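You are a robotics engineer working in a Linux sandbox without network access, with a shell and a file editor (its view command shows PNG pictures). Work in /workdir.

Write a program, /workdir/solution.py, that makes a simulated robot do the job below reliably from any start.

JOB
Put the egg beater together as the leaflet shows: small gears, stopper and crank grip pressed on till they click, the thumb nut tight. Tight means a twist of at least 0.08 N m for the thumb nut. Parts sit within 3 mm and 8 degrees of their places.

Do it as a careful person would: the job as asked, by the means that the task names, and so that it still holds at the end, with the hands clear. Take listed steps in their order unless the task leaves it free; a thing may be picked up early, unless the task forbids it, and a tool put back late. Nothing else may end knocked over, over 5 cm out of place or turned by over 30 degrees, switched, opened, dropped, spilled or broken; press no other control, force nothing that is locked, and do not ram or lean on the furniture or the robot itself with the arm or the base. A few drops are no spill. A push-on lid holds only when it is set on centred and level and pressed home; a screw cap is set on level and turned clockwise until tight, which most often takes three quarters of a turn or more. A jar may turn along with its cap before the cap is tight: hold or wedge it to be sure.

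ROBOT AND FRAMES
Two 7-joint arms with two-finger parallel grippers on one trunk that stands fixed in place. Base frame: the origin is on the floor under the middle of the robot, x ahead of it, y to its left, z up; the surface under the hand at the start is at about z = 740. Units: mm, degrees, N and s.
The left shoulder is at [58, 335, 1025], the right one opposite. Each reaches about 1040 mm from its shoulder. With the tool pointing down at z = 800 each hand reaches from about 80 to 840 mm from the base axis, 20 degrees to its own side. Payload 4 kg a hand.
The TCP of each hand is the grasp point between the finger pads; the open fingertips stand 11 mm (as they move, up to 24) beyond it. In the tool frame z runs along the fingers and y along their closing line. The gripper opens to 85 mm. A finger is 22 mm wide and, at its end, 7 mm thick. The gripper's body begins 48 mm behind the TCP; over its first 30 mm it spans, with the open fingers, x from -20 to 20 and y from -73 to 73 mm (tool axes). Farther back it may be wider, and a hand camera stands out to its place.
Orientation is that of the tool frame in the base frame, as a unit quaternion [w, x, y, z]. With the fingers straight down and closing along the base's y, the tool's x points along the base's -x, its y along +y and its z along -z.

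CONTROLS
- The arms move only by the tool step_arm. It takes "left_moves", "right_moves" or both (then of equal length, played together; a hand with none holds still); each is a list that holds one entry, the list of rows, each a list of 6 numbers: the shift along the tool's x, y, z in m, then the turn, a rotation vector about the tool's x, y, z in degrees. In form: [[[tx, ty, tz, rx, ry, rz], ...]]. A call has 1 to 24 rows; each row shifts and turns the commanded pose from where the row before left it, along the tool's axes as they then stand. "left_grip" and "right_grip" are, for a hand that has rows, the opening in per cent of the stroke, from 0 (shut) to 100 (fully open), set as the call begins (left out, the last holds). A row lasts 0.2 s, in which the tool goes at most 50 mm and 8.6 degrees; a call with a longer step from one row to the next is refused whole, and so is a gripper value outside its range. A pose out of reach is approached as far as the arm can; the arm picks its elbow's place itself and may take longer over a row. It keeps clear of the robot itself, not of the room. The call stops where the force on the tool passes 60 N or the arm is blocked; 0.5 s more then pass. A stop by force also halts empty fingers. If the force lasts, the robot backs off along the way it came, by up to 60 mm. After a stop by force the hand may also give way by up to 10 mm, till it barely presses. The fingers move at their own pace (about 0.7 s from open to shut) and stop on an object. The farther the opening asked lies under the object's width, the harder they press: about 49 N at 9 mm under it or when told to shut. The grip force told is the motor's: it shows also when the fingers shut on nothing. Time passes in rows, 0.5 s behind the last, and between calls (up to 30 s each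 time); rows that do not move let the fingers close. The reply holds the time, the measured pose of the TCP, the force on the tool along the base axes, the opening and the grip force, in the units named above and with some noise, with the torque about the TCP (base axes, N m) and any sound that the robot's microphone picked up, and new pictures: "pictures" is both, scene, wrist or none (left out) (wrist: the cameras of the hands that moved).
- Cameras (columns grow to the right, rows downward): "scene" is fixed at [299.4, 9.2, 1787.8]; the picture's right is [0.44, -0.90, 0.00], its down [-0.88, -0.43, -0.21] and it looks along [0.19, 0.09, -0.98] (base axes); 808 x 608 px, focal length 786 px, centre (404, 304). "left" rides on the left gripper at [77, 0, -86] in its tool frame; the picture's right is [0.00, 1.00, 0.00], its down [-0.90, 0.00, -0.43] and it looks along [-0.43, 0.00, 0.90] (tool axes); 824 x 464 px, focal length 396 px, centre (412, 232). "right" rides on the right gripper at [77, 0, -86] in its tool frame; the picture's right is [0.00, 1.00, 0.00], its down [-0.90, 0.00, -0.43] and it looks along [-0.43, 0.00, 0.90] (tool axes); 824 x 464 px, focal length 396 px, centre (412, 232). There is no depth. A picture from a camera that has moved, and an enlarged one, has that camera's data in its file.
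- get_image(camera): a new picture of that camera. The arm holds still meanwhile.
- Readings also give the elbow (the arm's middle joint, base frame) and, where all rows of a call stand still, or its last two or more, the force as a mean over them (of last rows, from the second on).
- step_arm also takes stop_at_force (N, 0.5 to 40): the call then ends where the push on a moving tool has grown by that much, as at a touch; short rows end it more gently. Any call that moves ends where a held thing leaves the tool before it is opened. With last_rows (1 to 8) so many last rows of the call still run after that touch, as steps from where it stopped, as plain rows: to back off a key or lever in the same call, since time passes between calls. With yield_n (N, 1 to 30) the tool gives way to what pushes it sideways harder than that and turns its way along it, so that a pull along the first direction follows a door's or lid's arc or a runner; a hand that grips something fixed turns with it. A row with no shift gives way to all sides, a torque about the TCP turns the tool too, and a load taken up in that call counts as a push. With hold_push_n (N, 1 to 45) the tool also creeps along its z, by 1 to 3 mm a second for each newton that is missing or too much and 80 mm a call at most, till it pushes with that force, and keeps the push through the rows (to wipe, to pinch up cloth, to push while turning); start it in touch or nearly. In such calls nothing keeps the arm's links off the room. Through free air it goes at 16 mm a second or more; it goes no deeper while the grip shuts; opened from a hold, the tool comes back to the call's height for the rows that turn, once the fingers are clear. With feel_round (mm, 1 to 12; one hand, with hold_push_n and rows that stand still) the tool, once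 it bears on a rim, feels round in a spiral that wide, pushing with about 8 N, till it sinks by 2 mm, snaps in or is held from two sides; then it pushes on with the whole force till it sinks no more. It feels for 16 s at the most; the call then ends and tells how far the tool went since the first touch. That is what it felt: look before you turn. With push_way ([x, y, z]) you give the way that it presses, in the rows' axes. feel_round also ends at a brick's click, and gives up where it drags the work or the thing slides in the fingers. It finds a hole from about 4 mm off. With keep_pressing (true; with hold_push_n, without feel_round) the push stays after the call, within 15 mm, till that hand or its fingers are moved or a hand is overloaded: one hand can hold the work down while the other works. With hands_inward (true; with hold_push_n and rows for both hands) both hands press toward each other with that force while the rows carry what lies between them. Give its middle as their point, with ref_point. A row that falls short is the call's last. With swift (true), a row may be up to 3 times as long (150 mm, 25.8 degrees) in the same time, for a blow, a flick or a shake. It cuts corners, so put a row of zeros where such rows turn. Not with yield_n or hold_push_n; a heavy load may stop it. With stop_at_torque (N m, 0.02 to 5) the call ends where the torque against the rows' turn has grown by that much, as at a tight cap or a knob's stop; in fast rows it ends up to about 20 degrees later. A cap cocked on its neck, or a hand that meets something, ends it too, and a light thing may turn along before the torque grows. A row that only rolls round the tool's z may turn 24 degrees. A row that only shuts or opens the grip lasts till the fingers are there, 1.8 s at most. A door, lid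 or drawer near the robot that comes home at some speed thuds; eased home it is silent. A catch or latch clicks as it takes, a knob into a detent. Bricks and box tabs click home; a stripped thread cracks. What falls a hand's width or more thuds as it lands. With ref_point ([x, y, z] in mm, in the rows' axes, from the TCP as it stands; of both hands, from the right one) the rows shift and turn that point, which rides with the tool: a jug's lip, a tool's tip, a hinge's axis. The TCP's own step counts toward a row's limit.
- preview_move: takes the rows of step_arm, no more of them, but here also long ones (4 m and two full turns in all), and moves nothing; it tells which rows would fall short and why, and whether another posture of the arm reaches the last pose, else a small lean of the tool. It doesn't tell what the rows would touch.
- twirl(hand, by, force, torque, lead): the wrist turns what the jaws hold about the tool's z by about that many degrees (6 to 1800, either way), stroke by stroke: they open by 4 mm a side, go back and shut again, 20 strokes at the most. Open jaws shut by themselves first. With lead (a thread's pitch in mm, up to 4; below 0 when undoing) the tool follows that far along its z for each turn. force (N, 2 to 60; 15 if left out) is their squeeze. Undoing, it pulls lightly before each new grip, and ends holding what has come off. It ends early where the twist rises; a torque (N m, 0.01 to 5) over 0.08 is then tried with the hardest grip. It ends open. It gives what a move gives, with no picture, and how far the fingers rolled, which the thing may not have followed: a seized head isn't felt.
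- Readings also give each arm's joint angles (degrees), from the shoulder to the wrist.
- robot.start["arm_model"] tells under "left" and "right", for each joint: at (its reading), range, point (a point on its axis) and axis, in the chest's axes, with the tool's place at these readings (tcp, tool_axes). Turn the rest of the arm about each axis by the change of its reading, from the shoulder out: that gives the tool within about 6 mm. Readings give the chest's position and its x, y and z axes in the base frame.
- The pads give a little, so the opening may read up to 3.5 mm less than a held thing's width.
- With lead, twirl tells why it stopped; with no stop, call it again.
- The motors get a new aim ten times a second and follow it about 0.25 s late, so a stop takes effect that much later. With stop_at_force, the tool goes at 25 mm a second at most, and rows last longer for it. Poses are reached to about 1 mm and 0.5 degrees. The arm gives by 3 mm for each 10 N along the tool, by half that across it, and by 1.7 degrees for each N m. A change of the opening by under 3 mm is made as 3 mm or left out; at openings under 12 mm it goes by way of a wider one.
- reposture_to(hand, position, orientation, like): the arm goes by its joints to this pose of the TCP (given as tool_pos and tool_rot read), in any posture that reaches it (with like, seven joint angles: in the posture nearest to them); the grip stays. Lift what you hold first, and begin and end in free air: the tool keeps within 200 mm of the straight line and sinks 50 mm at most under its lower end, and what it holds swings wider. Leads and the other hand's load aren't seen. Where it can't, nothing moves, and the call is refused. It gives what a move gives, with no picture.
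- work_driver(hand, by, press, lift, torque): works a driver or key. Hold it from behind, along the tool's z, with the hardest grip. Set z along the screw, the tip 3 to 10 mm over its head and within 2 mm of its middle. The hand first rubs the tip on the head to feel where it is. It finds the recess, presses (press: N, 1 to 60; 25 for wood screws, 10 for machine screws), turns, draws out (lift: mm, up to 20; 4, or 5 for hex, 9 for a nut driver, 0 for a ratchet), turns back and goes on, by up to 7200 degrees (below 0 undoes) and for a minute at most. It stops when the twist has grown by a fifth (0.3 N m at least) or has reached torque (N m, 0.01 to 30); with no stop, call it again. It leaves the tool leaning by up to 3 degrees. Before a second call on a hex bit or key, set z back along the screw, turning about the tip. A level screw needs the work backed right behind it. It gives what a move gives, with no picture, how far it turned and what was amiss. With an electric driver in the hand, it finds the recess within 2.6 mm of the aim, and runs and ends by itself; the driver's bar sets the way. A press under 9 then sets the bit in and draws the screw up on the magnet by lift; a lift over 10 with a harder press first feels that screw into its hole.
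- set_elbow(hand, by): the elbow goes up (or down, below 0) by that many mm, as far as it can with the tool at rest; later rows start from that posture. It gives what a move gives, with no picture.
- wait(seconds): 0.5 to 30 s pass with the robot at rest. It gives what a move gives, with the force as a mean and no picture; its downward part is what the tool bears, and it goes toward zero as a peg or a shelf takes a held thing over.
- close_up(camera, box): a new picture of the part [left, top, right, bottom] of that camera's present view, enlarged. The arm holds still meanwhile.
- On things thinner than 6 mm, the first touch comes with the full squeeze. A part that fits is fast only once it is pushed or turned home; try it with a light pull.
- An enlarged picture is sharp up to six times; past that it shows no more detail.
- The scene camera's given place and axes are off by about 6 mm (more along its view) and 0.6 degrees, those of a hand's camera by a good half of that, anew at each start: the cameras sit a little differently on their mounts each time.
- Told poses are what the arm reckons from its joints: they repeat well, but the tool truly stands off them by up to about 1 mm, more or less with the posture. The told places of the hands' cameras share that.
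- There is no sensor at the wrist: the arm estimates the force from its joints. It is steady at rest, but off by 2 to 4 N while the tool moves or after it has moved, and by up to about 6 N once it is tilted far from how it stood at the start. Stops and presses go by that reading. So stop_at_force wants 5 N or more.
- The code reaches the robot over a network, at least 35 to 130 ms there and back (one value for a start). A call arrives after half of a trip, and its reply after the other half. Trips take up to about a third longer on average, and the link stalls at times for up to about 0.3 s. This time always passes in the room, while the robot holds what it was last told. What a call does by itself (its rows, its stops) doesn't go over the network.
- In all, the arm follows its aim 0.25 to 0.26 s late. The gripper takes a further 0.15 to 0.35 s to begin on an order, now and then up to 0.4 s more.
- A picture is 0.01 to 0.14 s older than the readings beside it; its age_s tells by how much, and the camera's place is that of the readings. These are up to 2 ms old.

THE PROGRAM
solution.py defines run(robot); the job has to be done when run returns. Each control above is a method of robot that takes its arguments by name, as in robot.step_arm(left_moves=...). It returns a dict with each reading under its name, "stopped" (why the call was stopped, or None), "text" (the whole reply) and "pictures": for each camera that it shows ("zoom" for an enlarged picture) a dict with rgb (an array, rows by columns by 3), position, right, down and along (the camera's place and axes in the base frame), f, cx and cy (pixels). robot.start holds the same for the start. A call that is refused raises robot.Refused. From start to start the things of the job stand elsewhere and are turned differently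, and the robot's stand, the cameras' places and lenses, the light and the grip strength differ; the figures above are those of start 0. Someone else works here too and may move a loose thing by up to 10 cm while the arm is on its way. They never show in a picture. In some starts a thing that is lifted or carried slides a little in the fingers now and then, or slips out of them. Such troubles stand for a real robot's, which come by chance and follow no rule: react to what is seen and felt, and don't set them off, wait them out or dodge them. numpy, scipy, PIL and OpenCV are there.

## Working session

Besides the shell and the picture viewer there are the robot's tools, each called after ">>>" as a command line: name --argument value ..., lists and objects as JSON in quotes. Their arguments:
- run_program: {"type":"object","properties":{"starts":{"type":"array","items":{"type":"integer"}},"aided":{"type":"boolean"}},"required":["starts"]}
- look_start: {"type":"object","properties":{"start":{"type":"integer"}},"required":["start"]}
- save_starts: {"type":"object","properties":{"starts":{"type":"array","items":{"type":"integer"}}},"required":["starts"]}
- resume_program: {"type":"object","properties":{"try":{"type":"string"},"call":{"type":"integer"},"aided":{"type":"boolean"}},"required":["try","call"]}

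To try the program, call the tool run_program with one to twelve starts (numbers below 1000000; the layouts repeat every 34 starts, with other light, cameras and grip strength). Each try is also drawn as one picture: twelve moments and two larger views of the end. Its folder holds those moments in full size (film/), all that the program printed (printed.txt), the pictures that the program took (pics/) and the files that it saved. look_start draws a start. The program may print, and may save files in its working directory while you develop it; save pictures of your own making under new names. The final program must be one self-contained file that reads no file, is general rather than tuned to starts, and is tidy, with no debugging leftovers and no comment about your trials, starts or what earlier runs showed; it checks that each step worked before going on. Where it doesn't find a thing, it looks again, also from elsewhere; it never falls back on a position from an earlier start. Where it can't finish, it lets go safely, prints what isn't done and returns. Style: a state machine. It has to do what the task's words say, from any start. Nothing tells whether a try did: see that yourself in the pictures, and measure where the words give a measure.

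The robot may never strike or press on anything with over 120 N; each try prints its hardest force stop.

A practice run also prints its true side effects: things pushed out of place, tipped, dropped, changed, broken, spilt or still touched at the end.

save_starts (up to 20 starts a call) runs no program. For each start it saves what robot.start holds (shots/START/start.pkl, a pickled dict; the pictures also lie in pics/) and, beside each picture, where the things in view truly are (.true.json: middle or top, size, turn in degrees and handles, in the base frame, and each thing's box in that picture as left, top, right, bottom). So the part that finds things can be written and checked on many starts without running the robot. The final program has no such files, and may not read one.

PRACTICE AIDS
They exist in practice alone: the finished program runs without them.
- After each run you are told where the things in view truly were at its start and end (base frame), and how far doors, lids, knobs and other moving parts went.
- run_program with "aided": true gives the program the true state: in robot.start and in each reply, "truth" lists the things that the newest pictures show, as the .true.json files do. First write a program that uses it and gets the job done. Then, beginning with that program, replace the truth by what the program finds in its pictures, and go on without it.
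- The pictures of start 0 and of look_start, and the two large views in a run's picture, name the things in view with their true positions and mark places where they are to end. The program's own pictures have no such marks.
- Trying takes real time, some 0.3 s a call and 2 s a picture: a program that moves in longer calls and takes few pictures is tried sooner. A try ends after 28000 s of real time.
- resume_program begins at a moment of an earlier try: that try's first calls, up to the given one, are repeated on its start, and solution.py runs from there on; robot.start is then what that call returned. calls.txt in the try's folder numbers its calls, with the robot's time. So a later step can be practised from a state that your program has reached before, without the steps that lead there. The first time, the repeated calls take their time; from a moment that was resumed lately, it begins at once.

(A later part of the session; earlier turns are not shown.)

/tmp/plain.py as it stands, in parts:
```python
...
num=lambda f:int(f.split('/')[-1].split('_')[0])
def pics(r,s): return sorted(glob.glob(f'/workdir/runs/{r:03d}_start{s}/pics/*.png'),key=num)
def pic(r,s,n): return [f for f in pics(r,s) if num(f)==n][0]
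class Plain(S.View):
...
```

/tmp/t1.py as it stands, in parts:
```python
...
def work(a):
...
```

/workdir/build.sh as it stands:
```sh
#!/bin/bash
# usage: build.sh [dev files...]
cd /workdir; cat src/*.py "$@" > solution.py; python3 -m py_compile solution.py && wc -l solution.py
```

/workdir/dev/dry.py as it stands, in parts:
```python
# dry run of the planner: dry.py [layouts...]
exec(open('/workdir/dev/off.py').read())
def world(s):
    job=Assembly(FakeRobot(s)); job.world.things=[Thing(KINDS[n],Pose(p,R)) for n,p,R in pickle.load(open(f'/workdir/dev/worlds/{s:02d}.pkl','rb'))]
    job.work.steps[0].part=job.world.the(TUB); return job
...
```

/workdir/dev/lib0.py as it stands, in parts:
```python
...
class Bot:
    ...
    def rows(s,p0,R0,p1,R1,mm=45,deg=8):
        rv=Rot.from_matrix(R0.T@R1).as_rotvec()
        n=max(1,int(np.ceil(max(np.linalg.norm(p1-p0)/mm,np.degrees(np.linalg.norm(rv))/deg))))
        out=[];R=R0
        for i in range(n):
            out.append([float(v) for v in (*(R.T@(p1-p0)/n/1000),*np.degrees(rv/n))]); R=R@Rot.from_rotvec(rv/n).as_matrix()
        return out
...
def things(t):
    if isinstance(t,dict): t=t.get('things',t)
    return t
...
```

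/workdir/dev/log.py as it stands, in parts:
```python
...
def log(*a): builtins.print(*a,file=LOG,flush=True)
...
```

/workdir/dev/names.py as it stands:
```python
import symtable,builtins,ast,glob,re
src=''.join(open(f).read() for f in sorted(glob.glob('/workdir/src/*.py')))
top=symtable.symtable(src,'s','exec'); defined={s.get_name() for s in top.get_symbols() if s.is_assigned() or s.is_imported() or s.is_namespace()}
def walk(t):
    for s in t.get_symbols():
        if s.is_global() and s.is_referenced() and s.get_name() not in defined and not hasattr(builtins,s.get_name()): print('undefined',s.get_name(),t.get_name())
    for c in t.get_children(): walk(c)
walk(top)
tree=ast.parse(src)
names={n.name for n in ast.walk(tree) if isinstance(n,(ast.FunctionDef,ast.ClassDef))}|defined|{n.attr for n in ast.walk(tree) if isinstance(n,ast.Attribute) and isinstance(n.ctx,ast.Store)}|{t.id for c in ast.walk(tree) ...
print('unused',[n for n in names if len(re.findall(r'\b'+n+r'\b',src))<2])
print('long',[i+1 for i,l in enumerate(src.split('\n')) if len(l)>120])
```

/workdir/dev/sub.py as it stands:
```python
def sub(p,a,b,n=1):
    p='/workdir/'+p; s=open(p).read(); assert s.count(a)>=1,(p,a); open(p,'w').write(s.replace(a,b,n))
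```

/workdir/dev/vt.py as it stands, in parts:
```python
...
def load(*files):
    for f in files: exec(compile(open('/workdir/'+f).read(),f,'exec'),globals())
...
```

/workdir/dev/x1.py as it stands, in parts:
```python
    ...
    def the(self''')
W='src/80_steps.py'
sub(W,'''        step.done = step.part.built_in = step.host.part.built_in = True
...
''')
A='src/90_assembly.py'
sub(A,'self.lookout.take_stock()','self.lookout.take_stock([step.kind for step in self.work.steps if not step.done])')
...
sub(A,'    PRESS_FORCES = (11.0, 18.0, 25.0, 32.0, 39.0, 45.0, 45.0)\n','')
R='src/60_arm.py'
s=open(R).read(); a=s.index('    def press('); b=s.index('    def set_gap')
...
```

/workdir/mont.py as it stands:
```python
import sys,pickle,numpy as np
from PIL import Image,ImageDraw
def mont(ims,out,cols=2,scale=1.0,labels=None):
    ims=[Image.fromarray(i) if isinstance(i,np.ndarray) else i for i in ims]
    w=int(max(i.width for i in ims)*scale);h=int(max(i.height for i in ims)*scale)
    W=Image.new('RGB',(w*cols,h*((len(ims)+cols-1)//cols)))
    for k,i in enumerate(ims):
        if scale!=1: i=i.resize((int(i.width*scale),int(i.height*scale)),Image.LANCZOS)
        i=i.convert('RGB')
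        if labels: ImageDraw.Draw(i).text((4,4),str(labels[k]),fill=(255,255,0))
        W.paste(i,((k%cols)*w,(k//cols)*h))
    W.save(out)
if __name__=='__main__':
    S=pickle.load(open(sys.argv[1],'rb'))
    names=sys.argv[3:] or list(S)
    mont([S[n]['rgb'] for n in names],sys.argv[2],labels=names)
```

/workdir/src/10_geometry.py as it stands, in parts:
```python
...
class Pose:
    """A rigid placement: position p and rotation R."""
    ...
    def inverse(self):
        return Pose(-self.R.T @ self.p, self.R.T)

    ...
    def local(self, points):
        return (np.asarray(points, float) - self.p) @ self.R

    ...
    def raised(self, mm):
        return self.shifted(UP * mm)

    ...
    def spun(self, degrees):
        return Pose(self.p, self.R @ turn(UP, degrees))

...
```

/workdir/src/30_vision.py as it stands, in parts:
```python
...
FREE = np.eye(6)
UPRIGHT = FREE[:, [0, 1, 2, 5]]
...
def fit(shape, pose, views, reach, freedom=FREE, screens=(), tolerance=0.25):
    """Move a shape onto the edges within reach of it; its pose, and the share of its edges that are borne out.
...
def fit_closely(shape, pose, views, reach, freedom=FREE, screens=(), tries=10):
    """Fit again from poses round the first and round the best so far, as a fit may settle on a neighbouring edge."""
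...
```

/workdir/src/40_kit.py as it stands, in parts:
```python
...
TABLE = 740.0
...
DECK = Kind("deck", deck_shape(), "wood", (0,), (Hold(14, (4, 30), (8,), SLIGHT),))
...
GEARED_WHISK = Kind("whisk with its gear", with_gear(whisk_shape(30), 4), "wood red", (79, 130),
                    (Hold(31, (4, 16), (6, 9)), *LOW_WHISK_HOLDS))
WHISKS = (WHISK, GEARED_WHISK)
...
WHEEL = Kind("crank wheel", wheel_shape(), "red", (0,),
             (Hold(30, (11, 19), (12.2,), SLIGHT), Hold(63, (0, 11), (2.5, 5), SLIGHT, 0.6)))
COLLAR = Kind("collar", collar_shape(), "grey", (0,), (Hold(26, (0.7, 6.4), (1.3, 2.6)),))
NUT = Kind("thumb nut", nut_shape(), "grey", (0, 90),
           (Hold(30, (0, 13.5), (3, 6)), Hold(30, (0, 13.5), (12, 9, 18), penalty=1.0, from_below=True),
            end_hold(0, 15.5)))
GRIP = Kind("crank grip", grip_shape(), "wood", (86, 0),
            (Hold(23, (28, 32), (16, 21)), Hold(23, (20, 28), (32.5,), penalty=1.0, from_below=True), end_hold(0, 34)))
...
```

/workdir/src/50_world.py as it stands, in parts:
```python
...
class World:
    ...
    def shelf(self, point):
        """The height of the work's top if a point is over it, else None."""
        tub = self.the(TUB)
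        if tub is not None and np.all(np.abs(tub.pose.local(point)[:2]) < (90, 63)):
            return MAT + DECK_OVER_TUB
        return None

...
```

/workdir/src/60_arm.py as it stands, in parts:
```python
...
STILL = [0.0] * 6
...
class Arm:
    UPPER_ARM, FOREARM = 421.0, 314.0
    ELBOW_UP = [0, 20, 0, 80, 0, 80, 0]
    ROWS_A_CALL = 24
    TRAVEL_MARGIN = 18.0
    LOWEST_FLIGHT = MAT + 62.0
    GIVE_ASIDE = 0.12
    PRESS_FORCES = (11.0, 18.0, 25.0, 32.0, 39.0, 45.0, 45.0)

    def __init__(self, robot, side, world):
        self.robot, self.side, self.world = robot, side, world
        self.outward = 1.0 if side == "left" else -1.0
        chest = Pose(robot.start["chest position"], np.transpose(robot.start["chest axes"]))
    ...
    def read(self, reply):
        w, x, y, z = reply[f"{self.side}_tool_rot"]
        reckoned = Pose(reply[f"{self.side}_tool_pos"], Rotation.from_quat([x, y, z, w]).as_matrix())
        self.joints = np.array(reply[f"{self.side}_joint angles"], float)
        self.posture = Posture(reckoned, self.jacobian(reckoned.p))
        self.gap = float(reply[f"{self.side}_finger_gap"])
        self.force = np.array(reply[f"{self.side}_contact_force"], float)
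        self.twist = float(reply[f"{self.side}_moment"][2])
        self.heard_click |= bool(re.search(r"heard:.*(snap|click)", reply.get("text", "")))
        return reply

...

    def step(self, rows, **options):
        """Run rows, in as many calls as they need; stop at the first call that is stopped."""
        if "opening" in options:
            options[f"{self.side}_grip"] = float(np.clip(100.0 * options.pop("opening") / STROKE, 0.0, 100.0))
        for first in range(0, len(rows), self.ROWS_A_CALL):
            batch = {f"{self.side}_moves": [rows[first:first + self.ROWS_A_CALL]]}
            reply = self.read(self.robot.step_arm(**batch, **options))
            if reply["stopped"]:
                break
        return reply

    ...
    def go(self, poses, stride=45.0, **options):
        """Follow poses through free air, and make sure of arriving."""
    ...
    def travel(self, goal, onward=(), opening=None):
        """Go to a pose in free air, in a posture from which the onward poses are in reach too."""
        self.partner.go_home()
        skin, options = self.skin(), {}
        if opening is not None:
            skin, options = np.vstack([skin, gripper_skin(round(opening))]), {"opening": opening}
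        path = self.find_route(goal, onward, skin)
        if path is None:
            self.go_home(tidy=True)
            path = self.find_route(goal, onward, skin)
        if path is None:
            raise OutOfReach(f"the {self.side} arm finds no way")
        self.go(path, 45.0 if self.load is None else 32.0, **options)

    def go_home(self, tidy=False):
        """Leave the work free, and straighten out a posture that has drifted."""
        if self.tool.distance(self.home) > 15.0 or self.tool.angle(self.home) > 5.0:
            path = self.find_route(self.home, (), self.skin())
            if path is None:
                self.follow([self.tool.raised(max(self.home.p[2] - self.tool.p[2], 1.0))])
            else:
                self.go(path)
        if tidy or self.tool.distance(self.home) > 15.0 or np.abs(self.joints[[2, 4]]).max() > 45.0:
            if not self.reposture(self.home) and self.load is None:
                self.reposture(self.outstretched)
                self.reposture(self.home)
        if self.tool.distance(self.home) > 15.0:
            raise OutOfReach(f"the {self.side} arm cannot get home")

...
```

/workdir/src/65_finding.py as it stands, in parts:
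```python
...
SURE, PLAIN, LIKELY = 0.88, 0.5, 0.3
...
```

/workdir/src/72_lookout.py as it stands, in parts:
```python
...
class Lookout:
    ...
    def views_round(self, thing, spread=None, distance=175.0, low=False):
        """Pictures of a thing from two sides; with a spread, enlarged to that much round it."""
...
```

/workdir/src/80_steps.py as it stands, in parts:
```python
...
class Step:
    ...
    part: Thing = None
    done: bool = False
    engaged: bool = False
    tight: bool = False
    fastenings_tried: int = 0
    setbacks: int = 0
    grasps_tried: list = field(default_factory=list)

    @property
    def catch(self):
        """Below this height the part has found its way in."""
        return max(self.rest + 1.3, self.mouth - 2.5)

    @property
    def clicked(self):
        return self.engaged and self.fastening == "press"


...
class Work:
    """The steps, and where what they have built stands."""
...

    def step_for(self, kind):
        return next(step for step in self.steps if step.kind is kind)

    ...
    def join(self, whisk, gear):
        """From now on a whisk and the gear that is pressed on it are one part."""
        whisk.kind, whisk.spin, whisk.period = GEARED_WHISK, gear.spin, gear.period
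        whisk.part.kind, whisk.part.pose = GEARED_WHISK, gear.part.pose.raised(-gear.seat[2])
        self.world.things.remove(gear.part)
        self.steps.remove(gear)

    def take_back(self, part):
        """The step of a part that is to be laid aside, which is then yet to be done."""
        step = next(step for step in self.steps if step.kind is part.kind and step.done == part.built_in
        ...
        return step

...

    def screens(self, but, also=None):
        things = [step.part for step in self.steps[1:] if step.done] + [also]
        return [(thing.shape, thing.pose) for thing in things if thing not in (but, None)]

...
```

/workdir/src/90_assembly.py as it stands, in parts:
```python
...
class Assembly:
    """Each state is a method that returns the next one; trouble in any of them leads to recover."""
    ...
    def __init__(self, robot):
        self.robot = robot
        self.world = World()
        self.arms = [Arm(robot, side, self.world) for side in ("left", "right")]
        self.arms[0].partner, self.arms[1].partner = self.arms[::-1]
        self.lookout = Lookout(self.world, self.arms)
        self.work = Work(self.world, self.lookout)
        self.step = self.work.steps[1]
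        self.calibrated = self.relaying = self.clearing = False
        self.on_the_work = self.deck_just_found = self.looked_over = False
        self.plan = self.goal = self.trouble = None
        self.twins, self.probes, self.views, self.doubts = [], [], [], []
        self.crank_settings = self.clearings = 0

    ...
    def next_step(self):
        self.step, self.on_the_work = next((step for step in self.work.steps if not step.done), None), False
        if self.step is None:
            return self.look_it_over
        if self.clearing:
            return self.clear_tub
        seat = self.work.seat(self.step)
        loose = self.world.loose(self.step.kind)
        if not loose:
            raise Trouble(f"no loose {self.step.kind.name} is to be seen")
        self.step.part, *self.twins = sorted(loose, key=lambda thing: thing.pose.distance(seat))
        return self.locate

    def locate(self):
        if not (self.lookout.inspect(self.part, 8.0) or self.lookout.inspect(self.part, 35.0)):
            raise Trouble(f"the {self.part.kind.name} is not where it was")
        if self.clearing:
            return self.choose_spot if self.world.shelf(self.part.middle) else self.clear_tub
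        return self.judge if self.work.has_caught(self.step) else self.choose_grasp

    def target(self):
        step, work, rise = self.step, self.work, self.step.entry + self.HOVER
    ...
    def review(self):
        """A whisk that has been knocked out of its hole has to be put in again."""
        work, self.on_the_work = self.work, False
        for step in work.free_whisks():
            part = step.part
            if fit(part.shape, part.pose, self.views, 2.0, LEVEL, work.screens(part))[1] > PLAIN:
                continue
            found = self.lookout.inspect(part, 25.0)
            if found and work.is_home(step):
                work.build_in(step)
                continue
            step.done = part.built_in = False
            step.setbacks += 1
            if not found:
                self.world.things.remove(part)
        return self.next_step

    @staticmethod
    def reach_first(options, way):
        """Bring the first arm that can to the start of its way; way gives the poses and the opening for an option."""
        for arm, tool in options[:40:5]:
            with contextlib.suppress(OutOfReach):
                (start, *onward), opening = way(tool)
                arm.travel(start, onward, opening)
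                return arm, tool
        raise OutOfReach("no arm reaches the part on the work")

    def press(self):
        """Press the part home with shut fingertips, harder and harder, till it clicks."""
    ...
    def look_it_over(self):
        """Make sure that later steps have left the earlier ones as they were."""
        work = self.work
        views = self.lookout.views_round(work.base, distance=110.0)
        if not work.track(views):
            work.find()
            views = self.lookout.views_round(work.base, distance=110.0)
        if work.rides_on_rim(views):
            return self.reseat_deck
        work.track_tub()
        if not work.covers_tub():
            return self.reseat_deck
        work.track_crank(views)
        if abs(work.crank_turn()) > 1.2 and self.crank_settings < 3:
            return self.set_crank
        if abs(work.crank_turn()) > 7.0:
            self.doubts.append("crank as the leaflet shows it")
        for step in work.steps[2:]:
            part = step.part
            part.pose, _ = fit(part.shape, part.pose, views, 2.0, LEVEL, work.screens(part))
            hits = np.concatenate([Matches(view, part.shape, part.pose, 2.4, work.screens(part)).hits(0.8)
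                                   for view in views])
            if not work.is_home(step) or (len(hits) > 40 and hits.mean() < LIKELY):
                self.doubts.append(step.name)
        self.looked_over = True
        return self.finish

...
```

```bash
cd /workdir && cat > /tmp/tilt.py <<'EOF'
exec(open('/tmp/plain.py').read())
def measure(r,s,ns,deck,covered=True):
    V=[Plain(pic(r,s,n)) for n in ns]
    d0=S.Pose((*deck[:2],S.MAT+S.DECK_OVER_TUB)).spun(deck[2])
    for v in V:   # register each view on the deck, in place of the calibration
        d,m=S.fit_closely(S.DECK.shape,d0,[v],12.,S.FREE,[(S.WHEEL.shape,d0.raised(4))]*covered,4); v.cam=d0@d.inverse()@v.cam; v.t=d0@d.inverse()@v.t
    sc=[(S.DECK.shape,d0)]+[(S.WHEEL.shape,d0.raised(4)),(S.NUT.shape,d0.raised(32)),(S.COLLAR.shape,d0.raised(23.4)),(S.GRIP.shape,d0@S.Pose((58,0,24)))]*covered
    out=[]
    for x in (44,-44):
        seat=d0@S.Pose((x,0,0)); sh=S.GEARED_WHISK.shape
        lv,ml=max((S.fit(sh,seat.spun(a),V,2.,S.LEVEL,sc) for a in range(0,30,6)),key=lambda t:t[1])
        fr,mf=S.fit_closely(sh,lv,V,4.,S.FREE,sc,6)
        out.append(f'x{x}: level {ml:.2f} free {mf:.2f} tilt {fr.tilt:4.1f} off {np.round(seat.local(fr.p),1)}')
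    print(r,s,ns,' | '.join(out),flush=True)
def last(r,s):
    f=[num(f) for f in pics(r,s)][-4:]; return f
if sys.argv[1]=='a':
    for ns,c in (((504,507),False),((544,547),True),((578,581),True),((607,610),True),((806,809),True),((918,921),True),((924,927),True)): measure(62,419,ns,(748,-95,-90),c)
    for s,d in {411:(544,-91,-91),412:(616,-37,118),413:(456,124,0)}.items(): measure(62,s,last(62,s)[:2],d)
else:
    for s,d in {414:(533,-30,-93),415:(586,5,-95),416:(609,165,163),417:(528,29,158),418:(427,-57,105),420:(581,-38,-92),421:(546,113,87),423:(587,109,-85)}.items(): measure(62,s,last(62,s)[:2],d)
EOF
(OMP_NUM_THREADS=1 timeout 100 python3 /tmp/tilt.py a > /tmp/ta.txt 2>&1 & OMP_NUM_THREADS=1 timeout 100 python3 /tmp/tilt.py b > /tmp/tb.txt 2>&1; wait); cat /tmp/ta.txt /tmp/tb.txt; grep -m3 "step_arm" runs/059_start113/log.txt | cut -c1-330; grep -n "elbow\|joint" dev/log.py | head; sed -n 186,192p src/40_kit.py; sed -n '/^class Hold/,/^@/p' src/40_kit.py | head -40
```

```text
62 419 (504, 507) x44: level 0.27 free 0.41 tilt 11.3 off [-5.2 -3.4 -8. ] | x-44: level 0.28 free 0.33 tilt  4.5 off [-2.1 -0.2 -0.1]
62 419 (544, 547) x44: level 0.46 free 0.49 tilt 11.6 off [-3.3 -0.1  1.5] | x-44: level 0.53 free 0.55 tilt  2.0 off [-1.4  0.1 -1.3]
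62 419 (578, 581) x44: level 0.50 free 0.52 tilt  1.5 off [-0.3 -0.8 -0.2] | x-44: level 0.61 free 0.61 tilt  1.1 off [-0.8  0.9 -2.8]
62 419 (607, 610) x44: level 0.48 free 0.53 tilt  6.0 off [-0.   0.2  4.6] | x-44: level 0.42 free 0.46 tilt  5.0 off [-1.4 -0.4  3.8]
62 419 (806, 809) x44: level 0.45 free 0.45 tilt  4.6 off [1.6 1.1 2.3] | x-44: level 0.35 free 0.49 tilt  9.3 off [-1.8  1.9  0. ]
62 419 (918, 921) x44: level 0.43 free 0.54 tilt  3.8 off [ 1.4  1.6 -0.6] | x-44: level 0.31 free 0.35 tilt  1.7 off [ 1.9 -1.4  1.6]
62 419 (924, 927) x44: level 0.51 free 0.59 tilt  8.9 off [-1.8  1.1  1.6] | x-44: level 0.44 free 0.54 tilt  6.1 off [ 0.  -0.7  2.4]
62 411 [1023, 1027] x44: level 0.79 free 0.80 tilt  0.9 off [0.2 0.8 1. ] | x-44: level 0.84 free 0.85 tilt  1.1 off [ 0.2 -1.3  1. ]
62 412 [963, 966] x44: level 0.65 free 0.69 tilt  4.4 off [-1.  -0.1  1.3] | x-44: level 0.56 free 0.70 tilt  2.5 off [-0.5 -1.1  2.3]
62 413 [979, 982] x44: level 0.62 free 0.69 tilt  1.7 off [-0.9  1.2  2.6] | x-44: level 0.39 free 0.51 tilt  6.8 off [1.1 1.7 1.6]
62 414 [992, 995] x44: level 0.49 free 0.53 tilt  5.6 off [-4.   1.5  0.4] | x-44: level 0.51 free 0.56 tilt  1.6 off [-0.9  1.7  1.9]
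62 415 [963, 966] x44: level 0.65 free 0.64 tilt  1.9 off [-1.2  1.   0.2] | x-44: level 0.43 free 0.47 tilt  1.4 off [ 0.3  0.4 -1.3]
62 416 [901, 904] x44: level 0.64 free 0.69 tilt  3.7 off [-0.7  0.2  0.5] | x-44: level 0.64 free 0.66 tilt  1.9 off [ 0.8 -0.7  0. ]
62 417 [889, 892] x44: level 0.62 free 0.62 tilt  1.3 off [ 0.2 -1.3 -2.1] | x-44: level 0.50 free 0.67 tilt  7.1 off [ 5.6  1.5 -1.4]
62 418 [1151, 1154] x44: level 0.63 free 0.61 tilt  2.2 off [-0.7  0.  -0.4] | x-44: level 0.46 free 0.50 tilt  2.5 off [ 1.1  2.8 -6.5]
62 420 [935, 938] x44: level 0.58 free 0.71 tilt  2.0 off [-2.9 -1.   1.9] | x-44: level 0.64 free 0.72 tilt  2.6 off [-0.7 -0.3  2.2]
62 421 [877, 880] x44: level 0.73 free 0.75 tilt  3.5 off [-1.8  0.7  0.9] | x-44: level 0.69 free 0.67 tilt  1.6 off [0.2 0.2 0.6]
62 423 [969, 972] x44: level 0.62 free 0.83 tilt  1.3 off [-1.2 -0.5  2.3] | x-44: level 0.71 free 0.83 tilt  3.2 off [0.8 1.4 2.5]
   #207 step_arm r {'right_gri': 21.2} -> [538.6 -63.1 847.8] F[-1.3  0.6  0.3] M[ 0.04 -0.35  0.08] gap 18.2 g0.1  
   #208 step_arm r {'right_gri': 21.2} -> [532.6 -45.1 831.3] F[-1.9  0.8 -0.5] M[-0.14 -0.36  0.14] gap 18.2 g0.1  
   #211 step_arm r {'stop_at_f': 9.0} -> [546.7 -55.  789.5] F[-2.6  0.3  0.1] M[ 0.   -0.36  0.21] gap 18.2 g0.1  
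9:def pack(v): return dict(jpg=cv2.imencode('.png',v.rgb)[1],told=(v.told.p,v.told.R),f=v.f,centre=v.centre,tool=(v.posture.reckoned.p,v.posture.reckoned.R),jac=v.posture.jacobian,je=v.lens.joint_errors,gap=v.gap,side=getattr(v,'side',None),mount=(v.lens.mount.p,v.lens.mount.R),cast=v.lens.cast)
25:                extra=[l for l in r['text'].split('\n') if l.strip() and not l.startswith(('left_','right_','time','chest','truth')) and 'joints allow' not in l]
50:    if lens is None: lens=Lens(); lens.mount=Pose(*d['mount']); lens.cast=d['cast']; lens.joint_errors=d.get('je',np.zeros(7))
51:    lens.__dict__.setdefault('joint_errors',np.zeros(7))
62:        a.force=np.zeros(3); a.lens.__dict__.setdefault('joint_errors',np.zeros(7))
88:spy_on('calibrate',lambda r,lens,sightings: f"{[ps(p) for p in r[0]]} {r[1]:.2f} mount {lens.mount.p} {np.degrees(Rotation.from_matrix(lens.mount.R).as_rotvec())} dq {np.degrees(lens.joint_errors)}")
DECK = Kind("deck", deck_shape(), "wood", (0,), (Hold(14, (4, 30), (8,), SLIGHT),))
WHISK = Kind("whisk", whisk_shape(), "wood", (79,),
             (Hold(8, (4, 15), (5.2,)), *LOW_WHISK_HOLDS, end_hold(-5, 3.7, (-13.5,))))
GEAR = Kind("small gear", with_gear(Shape(30), 0), "red", (0,), (Hold(31, (0, 12), (2, 5)),))
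GEARED_WHISK = Kind("whisk with its gear", with_gear(whisk_shape(30), 4), "wood red", (79, 130),
                    (Hold(31, (4, 16), (6, 9)), *LOW_WHISK_HOLDS))
WHISKS = (WHISK, GEARED_WHISK)
class Hold:
    """A round stretch of a part that the pads can take; they come along the axis to one of some depths.

    An endwise hold has the pads on the part's two ends instead, and its depths count from the axis. A stretch that
    is not quite round may be wider by a bulge.
    """
    width: float
    span: tuple
    depths: tuple
    leans: tuple = tuple(range(-90, 91, 10))
    penalty: float = 0.0
    from_below: bool = False
    endwise: bool = False
    bulge: float = 0.0

    def fills(self, gap):
        return self.width - 7.0 < gap < self.width + self.bulge + 3.0


@dataclass(frozen=True, eq=False)
```

```bash
cd /workdir && python3 - <<'EOF'
import sys; sys.path.insert(0,'/workdir/dev')
from sub import sub
sub('src/80_steps.py','''    def screens(self, but, also=None):''','''    def tipped_whisks(self):
        """The steps of the whisks that close pictures show askew in their holes."""
        tipped = []
        for step in (step for step in self.steps if step.done and step.kind in WHISKS):
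            part = step.part
            views, screens = self.lookout.views_round(part, 0.0, low=True), self.screens(part)
            level, level_merit = max((fit(part.shape, part.pose.spun(a), views, 2.5, UPRIGHT, screens)
                                      for a in range(0, 30, 5)), key=lambda result: result[1])
            pose, merit = fit_closely(part.shape, level, views, 5.0, FREE, screens)
            if pose.tilt > 5.0 and merit > max(PLAIN, level_merit + 0.08):
                tipped.append(step)
            elif level_merit > PLAIN:
                part.pose = Pose((*level.p[:2], part.pose.p[2]), level.R)
        return tipped

    def screens(self, but, also=None):''')
sub('src/90_assembly.py','''            if not found:
                self.world.things.remove(part)
        return self.next_step
''','''            if not found:
                self.world.things.remove(part)
        return self.check_mesh if self.step.kind is WHEEL else self.next_step

    def check_mesh(self):
        """The crank wheel may tip a whisk as it goes down, and then has to come off again."""
        tipped = self.work.tipped_whisks() if self.unmeshings < 2 else []
        if not tipped:
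            return self.next_step
        print("A whisk is tipped under the crank wheel, which is taken off again.")
        self.unmeshings += 1
        for part in [step.part for step in tipped] + [self.part]:
            self.work.take_back(part)
        return self.choose_spot
''')
sub('src/90_assembly.py','self.crank_settings = self.clearings = 0','self.crank_settings = self.clearings = self.unmeshings = 0')
sub('src/90_assembly.py','''            return self.choose_spot if self.world.shelf(self.part.middle) else self.clear_tub
''','''            return self.choose_spot if self.world.shelf(self.part.middle) else self.clear_tub
        if self.step is not self.work.next_step:
            return self.next_step
''')
sub('src/90_assembly.py','''        self.step, self.on_the_work = next((step for step in self.work.steps if not step.done), None), False
''','''        self.step, self.on_the_work = self.work.next_step, False
''')
sub('src/80_steps.py','''    def step_for(self, kind):''','''    @property
    def next_step(self):
        return next((step for step in self.steps if not step.done), None)

    def step_for(self, kind):''')
sub('src/90_assembly.py','''        self.looked_over = True
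''','''        self.doubts += [step.name for step in work.tipped_whisks()]
        self.looked_over = True
''')
EOF
sed -n '/    def onto_mat/,/^$/p;/    def way_out/,/^$/p' src/75_planning.py; grep -n "way_out" src/75_planning.py; cat resume.sh; cat dev/sink.py | head -30; grep -n "^== review.*crank wheel\|^== check.*crank wheel" runs/045_start26[01]/log.txt runs/045_start252/log.txt| cut -c1-120; python3 - <<'EOF'
import pickle,glob,numpy as np
z=[]
for f in glob.glob('/workdir/runs/059_*/v*.pkl'):
    d=pickle.load(open(f,'rb')); a=np.array(d['jac'])[3:,2]; a=a*np.sign(a[0]) if abs(a[0])>.05 else a; z.append(np.array(d['jac'])[3:,2])
z=np.array(z); s=np.sign(np.median(z[:,2])); h=1025+421*s*z[:,2]
print(len(h),np.percentile(h,[0,1,3,10,25,50]).round())
EOF
```

```text
    def way_out(self, grasp, k):
        """The steepest exit that the gripper can follow too, or None."""
        if (grasp, k) not in self.ways_out:
            tool, skin = self.pose @ grasp.taking[k], gripper_skin(grasp.hold.width)
            if self.room(tool, skin, [np.zeros(3)]) < 0.0:
                skin = gripper_skin(grasp.hold.width, 0.0, BRUSH)
            least = min(self.room(tool, skin, [np.zeros(3)]) - 0.3, 0.5)
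            self.ways_out[grasp, k] = next(
                (way for way in self.exits if self.room(tool, skin, exit_shifts(way)) > least), None)
        return self.ways_out[grasp, k]

    def onto_mat(self):
        """The cheapest plan that just lays the part aside."""
        best, kind, world = None, self.thing.kind, self.world
        spins = SPINS[::2] if kind.shape.spin_period == 360 else SPINS[:1]
        for spot in free_spots(world, self.thing, self.pose.p, 0.6 * kind.shape.radius):
            rests = [rest.spun(spin) for rest in rests_at(kind, spot) for spin in spins]
            for rest in itertools.compress(rests, fit_on_mat(world, self.thing, rests)):
                best = self.to(Target(rest, kind.shape.spin_period or 15), best.cost if best else np.inf) or best
            if best is not None:
                break
        return best

118:    way_out: np.ndarray
161:    def way_out(self, grasp, k):
191:                way = self.way_out(grasp, k)
#!/bin/bash
# usage: resume.sh runs/NNN_startS CALL [dev files]; then call resume_program(try, CALL)
cd /workdir; d=$1; c=$2; shift; shift
cat > /tmp/resume.py <<X

def run(robot):
    folder='/workdir/$d'; open('parent.txt','w').write(folder); CALLS[0]=$c
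    spy=Spy(robot); spy.start=dict(robot.start)
    name,NV[0],job=load_state(folder,$c,spy)
    try: job.go_on(getattr(job,name))
    except Exception: log(traceback.format_exc()); builtins.print(traceback.format_exc()[-300:])
    log('real',time.time()-T0)
X
./build.sh dev/log.py /tmp/resume.py "$@"

# dev: drop a whisk into the tub before the deck goes on, and forget it
STOP_AFTER='second whisk'
_ns=Assembly.next_step; SUNK=[]
def _sink(self):
    if SUNK: return _ns(self)
    SUNK.append(1); w=self.world; tub=w.the(TUB)
    rng=np.random.default_rng(int(abs(self.arms[0].lens.mount.p[0])*1e4))
    self.step=self.work.step_for(WHISK); self.step.host.part=w.the(DECK)
    for wh in w.loose(WHISK):
        self.step.part=wh; self.lookout.inspect(wh,8.0); pl=Planner(wh,self.arms); wh.pose=pl.pose; plan=None
        spot=tub.pose.apply((rng.choice([-35,35]),0,0))
        for tilt in rng.permutation([0,79,130,170,45]):
            for az in rng.permutation(8)*45:
                plan=plan or pl.to(Target(resting(WHISK.shape,turn(heading(az),tilt),spot,MAT+50)),6.0)
        if plan: break
    log('SINK',plan and ps(plan.goal))
    self.plan,self.relaying=plan,True; self.pick(); arm=self.arm
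    arm.travel(plan.goal@arm.load.pose.inverse()); self.let_go(); w.things.remove(wh)
    self.step.part=None; self.step.grasps_tried=[]; self.relaying=False
    return _ns(self)
Assembly.next_step=_sink; _sink.__name__='next_step'
runs/045_start260/log.txt:291:== check @404 t1264 crank wheel on the post 
runs/045_start260/log.txt:296:== review @410 t1274 crank wheel on the post 
runs/045_start261/log.txt:298:== check @418 t1207 crank wheel on the post 
runs/045_start261/log.txt:303:== review @426 t1220 crank wheel on the post 
runs/045_start252/log.txt:351:== check @459 t1358 crank wheel on the post 
runs/045_start252/log.txt:356:== review @465 t1371 crank wheel on the post 
757 [ 604.  605.  608.  641.  733. 1280.]
```

```bash
cd /workdir && python3 - <<'EOF'
import pickle,glob,numpy as np
Z={}
for f in glob.glob('/workdir/runs/059_*/v*.pkl'):
    d=pickle.load(open(f,'rb')); Z.setdefault(d['side'],[]).append(np.array(d['jac'])[3:,2])
for k,z in Z.items():
    z=np.array(z); s=np.sign(np.median(z[:,2])); h=1025+421*s*z[:,2]; print(k,len(h),np.percentile(h,[0,1,3,10,25,50]).round())
import sys; sys.path.insert(0,'/workdir/dev')
from sub import sub
sub('src/60_arm.py','''    ROWS_A_CALL = 24
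''','''    ROWS_A_CALL, ROWS_A_LEG = 24, 10
    LOWEST_ELBOW = TABLE + 230.0
''')
sub('src/60_arm.py','''        self.gap = float(reply[f"{self.side}_finger_gap"])
''','''        self.elbow = np.array(reply[f"{self.side}_elbow"], float)
        self.gap = float(reply[f"{self.side}_finger_gap"])
''')
sub('src/60_arm.py','''    def step(self, rows, **options):
        """Run rows, in as many calls as they need; stop at the first call that is stopped."""
''','''    def step(self, rows, far=False, **options):
        """Run rows, in as many calls as they need; stop at the first call that is stopped.

        On a far way the elbow may sink towards the table, so that way is gone in legs, raising it in between.
        """
''')
sub('src/60_arm.py','''        for first in range(0, len(rows), self.ROWS_A_CALL):
            batch = {f"{self.side}_moves": [rows[first:first + self.ROWS_A_CALL]]}
''','''        count = self.ROWS_A_LEG if far else self.ROWS_A_CALL
        for first in range(0, len(rows), count):
            if far and self.elbow[2] < self.LOWEST_ELBOW:
                with contextlib.suppress(self.robot.Refused):
                    self.read(self.robot.set_elbow(hand=self.side, by=200.0))
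            batch = {f"{self.side}_moves": [rows[first:first + count]]}
''')
sub('src/60_arm.py','self.go(path, 45.0 if self.load is None else 32.0, **options)','self.go(path, 45.0 if self.load is None else 32.0, far=True, **options)')
sub('src/60_arm.py','''                self.go(path)
''','''                self.go(path, far=True)
''')
EOF
cat > dev/tip.py <<'EOF'

# dev: pretend once that a whisk is tipped; lower the elbow once to try the guard
STOP_AFTER='crank wheel'
_tw=Work.tipped_whisks; TIPS=[]
def _tip(self):
    r=_tw(self); log('TIPPED',[s.name for s in r])
    if not TIPS: TIPS.append(1); r=[self.steps[3]]
    return r
Work.tipped_whisks=_tip
_st=Arm.step
def _step(self,rows,far=False,**o):
    if far and len(TIPS)==1:
        TIPS.append(2); a=self.elbow.copy(); Arm.LOWEST_ELBOW=2000.; _st(self,[STILL],True); Arm.LOWEST_ELBOW=TABLE+230.; log('GUARD',a,self.elbow)
    r=_st(self,rows,far,**o)
    if far: log('ELBOW',self.side,self.elbow.round())
    return r
Arm.step=_step
_cm=Assembly.check_mesh
def _mesh(self):
    self.__dict__.setdefault('unmeshings',0); r=_cm(self); log('MESH ->',r.__name__)
    return None if r.__name__=='next_step' else r
_mesh.__name__='check_mesh'; Assembly.check_mesh=_mesh
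EOF
grep -n "STOP_AFTER" dev/log.py | cut -c1-220; sed -n 56,70p dev/log.py | cut -c1-220; sed -n '/^class Planner/,/def room/p' src/75_planning.py | head -36; wc -l < runs/045_start260/calls.txt; grep -o "#[0-9]*" runs/045_start260/log.txt | tail -1; ls runs/045_start260/s04[01]*.pkl; ./resume.sh runs/045_start260 410 dev/tip.py
```

```text
right 461 [1084. 1172. 1195. 1235. 1302. 1348.]
left 296 [1130. 1161. 1185. 1227. 1294. 1346.]
5:LOG=open('log.txt','w') if 'OFFLINE' not in globals() else sys.stdout; T0=time.time(); CALLS=[0]; TRUTH={}; NV=[0]; STOP_AFTER=None
98:        if STOP_AFTER and name=='next_step' and any(s.done and STOP_AFTER in s.name for s in self.work.steps): return None
    name,nv,job=l.load()
    job.__dict__.setdefault('crank_settings',0); job.__dict__.setdefault('looked_over',False); job.__dict__.setdefault('deck_just_found',False); job.work.__dict__.pop('deck_seat',None)
    for s in job.work.steps:
        if s.__dict__.pop('fastened',False): setattr(s,'tight' if s.fastening=='screw' else 'engaged',True)
    job.__dict__.setdefault('clearing',False); job.__dict__.setdefault('clearings',0); job.work.__dict__.setdefault('seated_at',None)
    for a in job.arms:
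        a.force=np.zeros(3); a.lens.__dict__.setdefault('joint_errors',np.zeros(7))
        if 'hinges' not in a.__dict__:
            b=Arm(FakeStart,a.side,job.world); a.outstretched=b.outstretched; a.hinges=b.hinges; a.posture=Posture(a.__dict__.pop('tool'),np.zeros((6,7)))
    return name,nv,job
_look=Arm.look
def look(self,*a,**k):
    v=_look(self,*a,**k); NV[0]+=1; v.n=NV[0]; v.side=self.side
    pickle.dump(dict(pack(v),truth=TRUTH.get('now')),open(f'v{v.n:03d}.pkl','wb')); return v
Arm.look=look
class Planner:
    """Plans for one part as it lies."""

    def __init__(self, thing, arms, banned=()):
        self.thing, self.arms, self.banned = thing, arms, banned
        self.world = arms[0].world
        hull = thing.hull
        self.pose = thing.pose.raised(float(np.clip((self.world.floor(hull) - hull[:, 2]).max(), 0.0, 2.0)))
        self.pick_costs, self.ways_out = {}, {}

    def picks(self, arm, grasp):
        if (arm, grasp) not in self.pick_costs:
            tools = [self.pose @ tool for tool in grasp.taking]
            costs = rate_tools(arm, tools, grasp.skin, (self.thing,), 80.0, grasp.core)
            costs[~grasp.usable] = np.inf
            for k, tool in enumerate(tools):
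                costs[k] += 2.0 * sum(arm is other and tool.angle(pose) < 25 for other, pose in self.banned)
            self.pick_costs[arm, grasp] = costs
        return self.pick_costs[arm, grasp]

    def places(self, arm, grasp, target):
        tools = [target.pose @ tool for tool in grasp.holding]
        costs = rate_tools(arm, tools, grasp.skin, (self.thing,), target.rise)
        for k in np.flatnonzero(np.isfinite(costs)) if target.marks is not None else ():
            shown = arm.would_see(target.marks, tools[k].raised(target.rise), grasp.hold.width)
            costs[k] += np.interp(shown, (0.16, 0.32), (5.0, 0.0))
        return costs

    def room(self, pose, skin, shifts):
762
#758
runs/045_start260/s0402.pkl
runs/045_start260/s0404.pkl
runs/045_start260/s0410.pkl
runs/045_start260/s0416.pkl
3102 solution.py
```

```bash
cd /workdir && sed -i 's/LOWEST_ELBOW = TABLE + 230.0/LOWEST_ELBOW = TABLE + 300.0/' src/60_arm.py && sed -i 's/TABLE+230\./TABLE+300./' dev/tip.py && sed -i "s/a.force=np.zeros(3); a.lens/a.force=np.zeros(3); a.__dict__.setdefault('elbow',np.array([0,0,1300.])); a.lens/" dev/log.py && sed -i "s/^STOP_AFTER=.*//" dev/tip.py && sed -n 409,411p runs/045_start260/calls.txt && ./resume.sh runs/045_start260 410 dev/tip.py && python3 -m py_compile solution.py
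```

```text
409 685.9 s step_arm
410 686.0 s get_image
411 688.6 s preview_move
3102 solution.py
```

>>> resume_program --try "045_start260" --call 410

```text
start 260: the program ran to its end; ended at 916 s after 141 calls; force stops 0; side effects: none; picture: runs/063_start260/film.png
truly, at the start (base frame, mm): beater tub middle [641.0, 41.0, 788.0], turned -88.0 degrees; gear deck middle [638.0, 377.0, 774.0], turned -1.0 degrees; whisk head middle [748.0, 97.0, 767.0], turned 37.0 degrees; whisk head middle [651.0, -416.0, 759.0], turned 40.0 degrees; crank wheel middle [472.0, 377.0, 764.0], turned 124.0 degrees; steel collar middle [439.0, 5.0, 750.0], turned -31.0 degrees; small gear middle [749.0, -329.0, 752.0], turned 162.0 degrees; small gear middle [764.0, -76.0, 754.0], turned 139.0 degrees; thumb nut middle [510.0, 110.0, 756.0], turned -115.0 degrees; crank grip middle [510.0, -98.0, 758.0], turned 97.0 degrees; filler stopper middle [459.0, -164.0, 757.0], turned 20.0 degrees; egg beater board middle [611.0, 40.0, 744.0], turned -88.0 degrees; whisk stand middle [717.0, -192.0, 782.0], turned -88.0 degrees
truly, at the end (base frame, mm): beater tub middle [641.0, 42.0, 788.0], turned -89.0 degrees; gear deck middle [642.0, 42.0, 848.0], turned -89.0 degrees; whisk head middle [643.0, -2.0, 810.0], turned -176.0 degrees; whisk head middle [642.0, 87.0, 810.0], turned 29.0 degrees; crank wheel middle [643.0, 24.0, 854.0], turned -89.0 degrees; steel collar middle [438.0, 5.0, 750.0], turned -30.0 degrees; small gear middle [642.0, 87.0, 843.0], turned -43.0 degrees; small gear middle [643.0, -2.0, 843.0], turned 135.0 degrees; thumb nut middle [510.0, 110.0, 756.0], turned -115.0 degrees; crank grip middle [510.0, -98.0, 758.0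], turned 97.0 degrees; filler stopper middle [603.0, -27.0, 837.0], turned 21.0 degrees; egg beater board middle [611.0, 40.0, 744.0], turned -88.0 degrees; egg beater leaflet middle [925.0, 28.0, 873.0], turned -88.0 degrees; whisk stand middle [717.0, -192.0, 782.0], turned -88.0 degrees; egg bread half middle [480.0, -715.0, 748.0], turned -86.0 degrees; red napkin middle [655.0, -522.0, 755.0], its own corners [[617.0, -550.0, 741.0], [561.0, -485.0, 741.0], [616.0, -442.0, 746.0], [766.0, -612.0, 741.0]], 27% lying open
A whisk is tipped under the crank wheel, which is taken off again.
```

```bash
cd /workdir; d=$(ls -d runs/063*); grep -v "ELBOW\|step_arm" $d/log.txt | cut -c1-210 | head -90; grep ELBOW $d/log.txt | awk '{print $NF}' | tr -d ']' | sort -n | head -3
```

```text
== judge @410 t715 crank wheel on the post offset [0.67 0.75] tilt 0.6 engaged False tight False
== review @410 t715 crank wheel on the post 
   fit whisk with its gear v82,83 f4 [644.49  -1.94 834.86] t0.0@0 y15.2 d[-0.17 -1.1   1.39] a0.0 ok 0.39
   fit whisk with its gear v82,83 f4 [644.5   -0.81 832.2 ] t0.0@0 y19.5 d[-0.16  0.04 -1.27] a0.7 ok 0.41
   fit whisk with its gear v82,83 f4 [644.15  -0.77 833.87] t0.0@0 y27.5 d[-0.51  0.07  0.4 ] a2.3 ok 0.36
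   fit whisk with its gear v82,83 f4 [644.74  -1.27 833.89] t0.0@0 y32.5 d[ 0.08 -0.43  0.42] a2.3 ok 0.31
   fit whisk with its gear v82,83 f4 [644.59  -1.24 833.78] t0.0@0 y33.4 d[-0.07 -0.4   0.31] a1.8 ok 0.30
   fit whisk with its gear v82,83 f4 [644.48  -1.7  833.88] t0.0@0 y37.8 d[-0.18 -0.85  0.41] a2.4 ok 0.33
   fit_closely whisk with its gear v82,83 f6 [642.91  -2.8  833.14] t0.9@-10 y15.1 d[-1.59 -1.99  0.93] a4.5 ok 0.73
   fit whisk with its gear v84,85 f4 [641.84  86.87 833.36] t0.0@0 y167.0 d[-0.6  -0.06 -0.11] a0.2 ok 0.85
   fit whisk with its gear v84,85 f4 [641.84  86.87 833.36] t0.0@0 y167.0 d[-0.6  -0.06 -0.11] a4.8 ok 0.85
   fit whisk with its gear v84,85 f4 [641.9   86.88 833.33] t0.0@0 y-179.6 d[-0.54 -0.05 -0.14] a3.7 ok 0.60
   fit whisk with its gear v84,85 f4 [641.89  86.89 833.33] t0.0@0 y-179.6 d[-0.54 -0.05 -0.14] a1.4 ok 0.61
   fit whisk with its gear v84,85 f4 [641.86  86.91 833.35] t0.0@0 y-176.0 d[-0.57 -0.02 -0.12] a2.7 ok 0.63
   fit whisk with its gear v84,85 f4 [641.84  86.87 833.36] t0.0@0 y-163.0 d[-0.59 -0.07 -0.11] a5.2 ok 0.86
   fit_closely whisk with its gear v84,85 f6 [641.89  86.87 833.36] t0.1@-176 y-162.9 d[ 0.05 -0.   -0.  ] a0.2 ok 0.86
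TIPPED []
MESH -> choose_spot
== choose_spot @433 t748 crank wheel on the post 
== pick @433 t749 crank wheel on the post left cost 0.9 w30L0 relay True way [0. 0. 1.] tool-tilt 0
   #434 preview short
   #436 set_elbow l {'by': 200.0} -> [604.3 126.4 905.1] F[1.7 0.5 2.1] M[0.02 0.29 0.06] gap 85.2 g0.0  left hand out of reach, approached as far as the arm can: row 1
GUARD [ 254.   208.  1377.9] [ 263.   247.  1384.1]
   fit_closely crank wheel v86 f3 [643.49  42.66 837.47] t0.0@0 y-88.7 d[ 0.16 -0.14 -0.  ] a0.0 ok 0.89
== lay_down @446 t769 crank wheel on the post 
   fit_held crank wheel v87 [558.35 248.47 772.14] t0.5@-9 y-0.8 d[ 0.36  0.06 -0.33] a0.6 ok 0.85
   height -0.86
== locate @453 t793 crank wheel on the post 
   recognise crank wheel v88,89 0.86 [558.73 247.92 748.  ] t0.0@0 y0.2
== next_step @460 t802 crank wheel on the post 
== locate @460 t802 second whisk in its hole 
   recognise whisk with its gear v90,91 0.59 [642.66  87.73 832.3 ] t0.7@-34 y-162.8
== judge @467 t815 second whisk in its hole offset [ 1.58 -1.17] tilt 0.7 engaged False tight False
== review @467 t815 second whisk in its hole 
   fit whisk with its gear v80,81 f3 [645.07  -1.52 833.47] t0.0@0 y15.7 d[ 0.41 -0.67  0.  ] a0.5 ok 0.48
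   recognise whisk with its gear v92,93 0.84 [642.83  -2.34 833.24] t0.6@-66 y14.9
   fit whisk with its gear v80,81 f3 [642.89  87.03 833.47] t0.0@0 y-162.9 d[ 0.23 -0.71  0.  ] a0.1 ok 0.55
== next_step @478 t837 second whisk in its hole 
== locate @478 t837 crank wheel on the post 
   recognise crank wheel v94,95 0.86 [558.7  247.91 747.78] t0.0@0 y0.2
== choose_grasp @489 t858 crank wheel on the post 
== pick @489 t858 crank wheel on the post left cost 0.6 w30L0 relay False way [0. 0. 1.] tool-tilt 0
   fit_closely crank wheel v96 f3 [558.91 247.42 748.01] t0.0@0 y0.2 d[ 0.21 -0.49  0.01] a0.1 ok 0.87
== carry @497 t872 crank wheel on the post 
== align @500 t878 crank wheel on the post 
   fit_held crank wheel v97 [642.64  41.96 882.85] t0.5@-95 y-88.1 d[-0.15 -0.14 -1.46] a0.4 ok 0.83
   fit_closely deck v98 f3 [642.22  41.68 833.  ] t0.0@0 y-88.8 d[-0.73 -0.57  0.  ] a0.2 ok 0.96
   fit deck v98 f4 [642.27  41.69 832.39] t0.0@0 y-88.9 d[ 0.06  0.01 -0.61] a0.1 ok 0.96
== set_down @505 t889 crank wheel on the post 
   height 40.76
   height 29.86
   height 0.06
   height 0.06
== leave_in_place @510 t905 crank wheel on the post 
== check @512 t907 crank wheel on the post 
   fit_closely deck v99,100 f3 [642.85  42.18 833.  ] t0.0@0 y-88.9 d[0.58 0.49 0.  ] a0.1 ok 0.90
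   fit deck v99,100 f4 [642.84  42.18 833.2 ] t0.0@0 y-88.9 d[-0.01 -0.    0.2 ] a0.0 ok 0.90
   fit_closely crank wheel v99,100 f6 [643.3   42.32 838.1 ] t0.4@27 y-88.6 d[0.69 0.39 0.84] a0.4 ok 0.83
   fit_closely tub v101,102 f3 [647.29  40.   748.  ] t0.0@0 y-88.8 d[ 4.44 -2.18  0.  ] a0.1 ok 0.81
== judge @527 t925 crank wheel on the post offset [0.48 0.9 ] tilt 0.4 engaged False tight False
== review @527 t925 crank wheel on the post 
   #528 preview short
   fit whisk with its gear v103,104 f4 [643.02  -2.96 833.32] t0.0@0 y15.0 d[ 0.27 -0.55  0.13] a0.0 ok 0.77
   fit whisk with its gear v103,104 f4 [643.02  -2.96 833.32] t0.0@0 y15.0 d[ 0.27 -0.55  0.13] a5.0 ok 0.77
   fit whisk with its gear v103,104 f4 [642.98  -2.84 832.81] t0.0@0 y23.9 d[ 0.24 -0.43 -0.39] a1.1 ok 0.63
   fit whisk with its gear v103,104 f4 [643.    -2.9  832.97] t0.0@0 y29.6 d[ 0.25 -0.5  -0.23] a0.4 ok 0.58
   fit whisk with its gear v103,104 f4 [643.03  -2.89 832.95] t0.0@0 y36.3 d[ 0.28 -0.48 -0.25] a1.3 ok 0.58
   fit whisk with its gear v103,104 f4 [643.02  -2.96 833.33] t0.0@0 y44.9 d[ 0.27 -0.55  0.13] a5.0 ok 0.77
   fit_closely whisk with its gear v103,104 f6 [642.96  -3.02 833.28] t0.5@60 y15.0 d[-0.05 -0.06 -0.05] a0.5 ok 0.78
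   fit whisk with its gear v105,106 f4 [642.33  86.69 833.15] t0.0@0 y-163.0 d[-0.2  -0.97 -0.05] a0.2 ok 0.85
   fit whisk with its gear v105,106 f4 [642.33  86.69 833.15] t0.0@0 y-163.0 d[-0.2  -0.97 -0.05] a5.2 ok 0.85
   fit whisk with its gear v105,106 f4 [642.37  86.73 833.13] t0.0@0 y-149.5 d[-0.16 -0.93 -0.07] a3.3 ok 0.59
   fit whisk with its gear v105,106 f4 [642.37  86.74 833.13] t0.0@0 y-149.4 d[-0.16 -0.93 -0.07] a1.6 ok 0.58
   fit whisk with its gear v105,106 f4 [642.35  86.77 833.15] t0.0@0 y-146.0 d[-0.18 -0.9  -0.04] a3.2 ok 0.60
   fit whisk with its gear v105,106 f4 [642.32  86.69 833.15] t0.0@0 y-133.0 d[-0.21 -0.97 -0.05] a4.8 ok 0.86
   fit_closely whisk with its gear v105,106 f6 [642.38  86.69 833.15] t0.2@-170 y-132.9 d[ 0.05  0.01 -0.  ] a0.2 ok 0.86
TIPPED []
MESH -> next_step
real 954.255765914917
1258.
1263.
1303.
```

```bash
cd /workdir && ./build.sh && python3 dev/names.py && cp solution.py v/final_5.py && cp v/final_4.py solution.py && diff v/final_4.py v/final_5.py | grep -c '^[<>]'; for r in 060 061 062 063; do echo -n "$r: "; find runs/${r}_* -type f -printf '%TH:%TM\n' | sort | sed -n '1p;$p' | tr '\n' ' '; echo; done; grep -B3 "#436 set_elbow" runs/063_start260/log.txt | cut -c1-140; uptime; ps aux --sort=-%cpu | head -4 | cut -c1-150
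```

```text
2949 solution.py
unused ['__matmul__']
long []
62
060: 00:00 07:43 
061: 00:00 08:56 
062: 00:00 09:59 
063: 00:00 11:36 
== choose_spot @433 t748 crank wheel on the post 
== pick @433 t749 crank wheel on the post left cost 0.9 w30L0 relay True way [0. 0. 1.] tool-tilt 0
   #434 preview short
   #436 set_elbow l {'by': 200.0} -> [604.3 126.4 905.1] F[1.7 0.5 2.1] M[0.02 0.29 0.06] gap 85.2 g0.0  left hand out of reach, approached 
 11:39:57 up 1 day,  9:57,  0 users,  load average: 0.07, 0.06, 0.01
USER       PID %CPU %MEM    VSZ   RSS TTY      STAT START   TIME COMMAND
root         1  0.5  0.3  67440 15364 ?        S<Ll  2026  10:14 /process_api --firecracker-init --addr 0.0.0.0:2024 --max-ws-buffer-size 32768 --bloc
root     26196  0.1  0.0      0     0 ?        I    11:15   0:02 [kdamond.0]
```

```bash
cd /workdir && cp v/final_5.py solution.py && python3 -m py_compile solution.py
```

```text
(no output)
```

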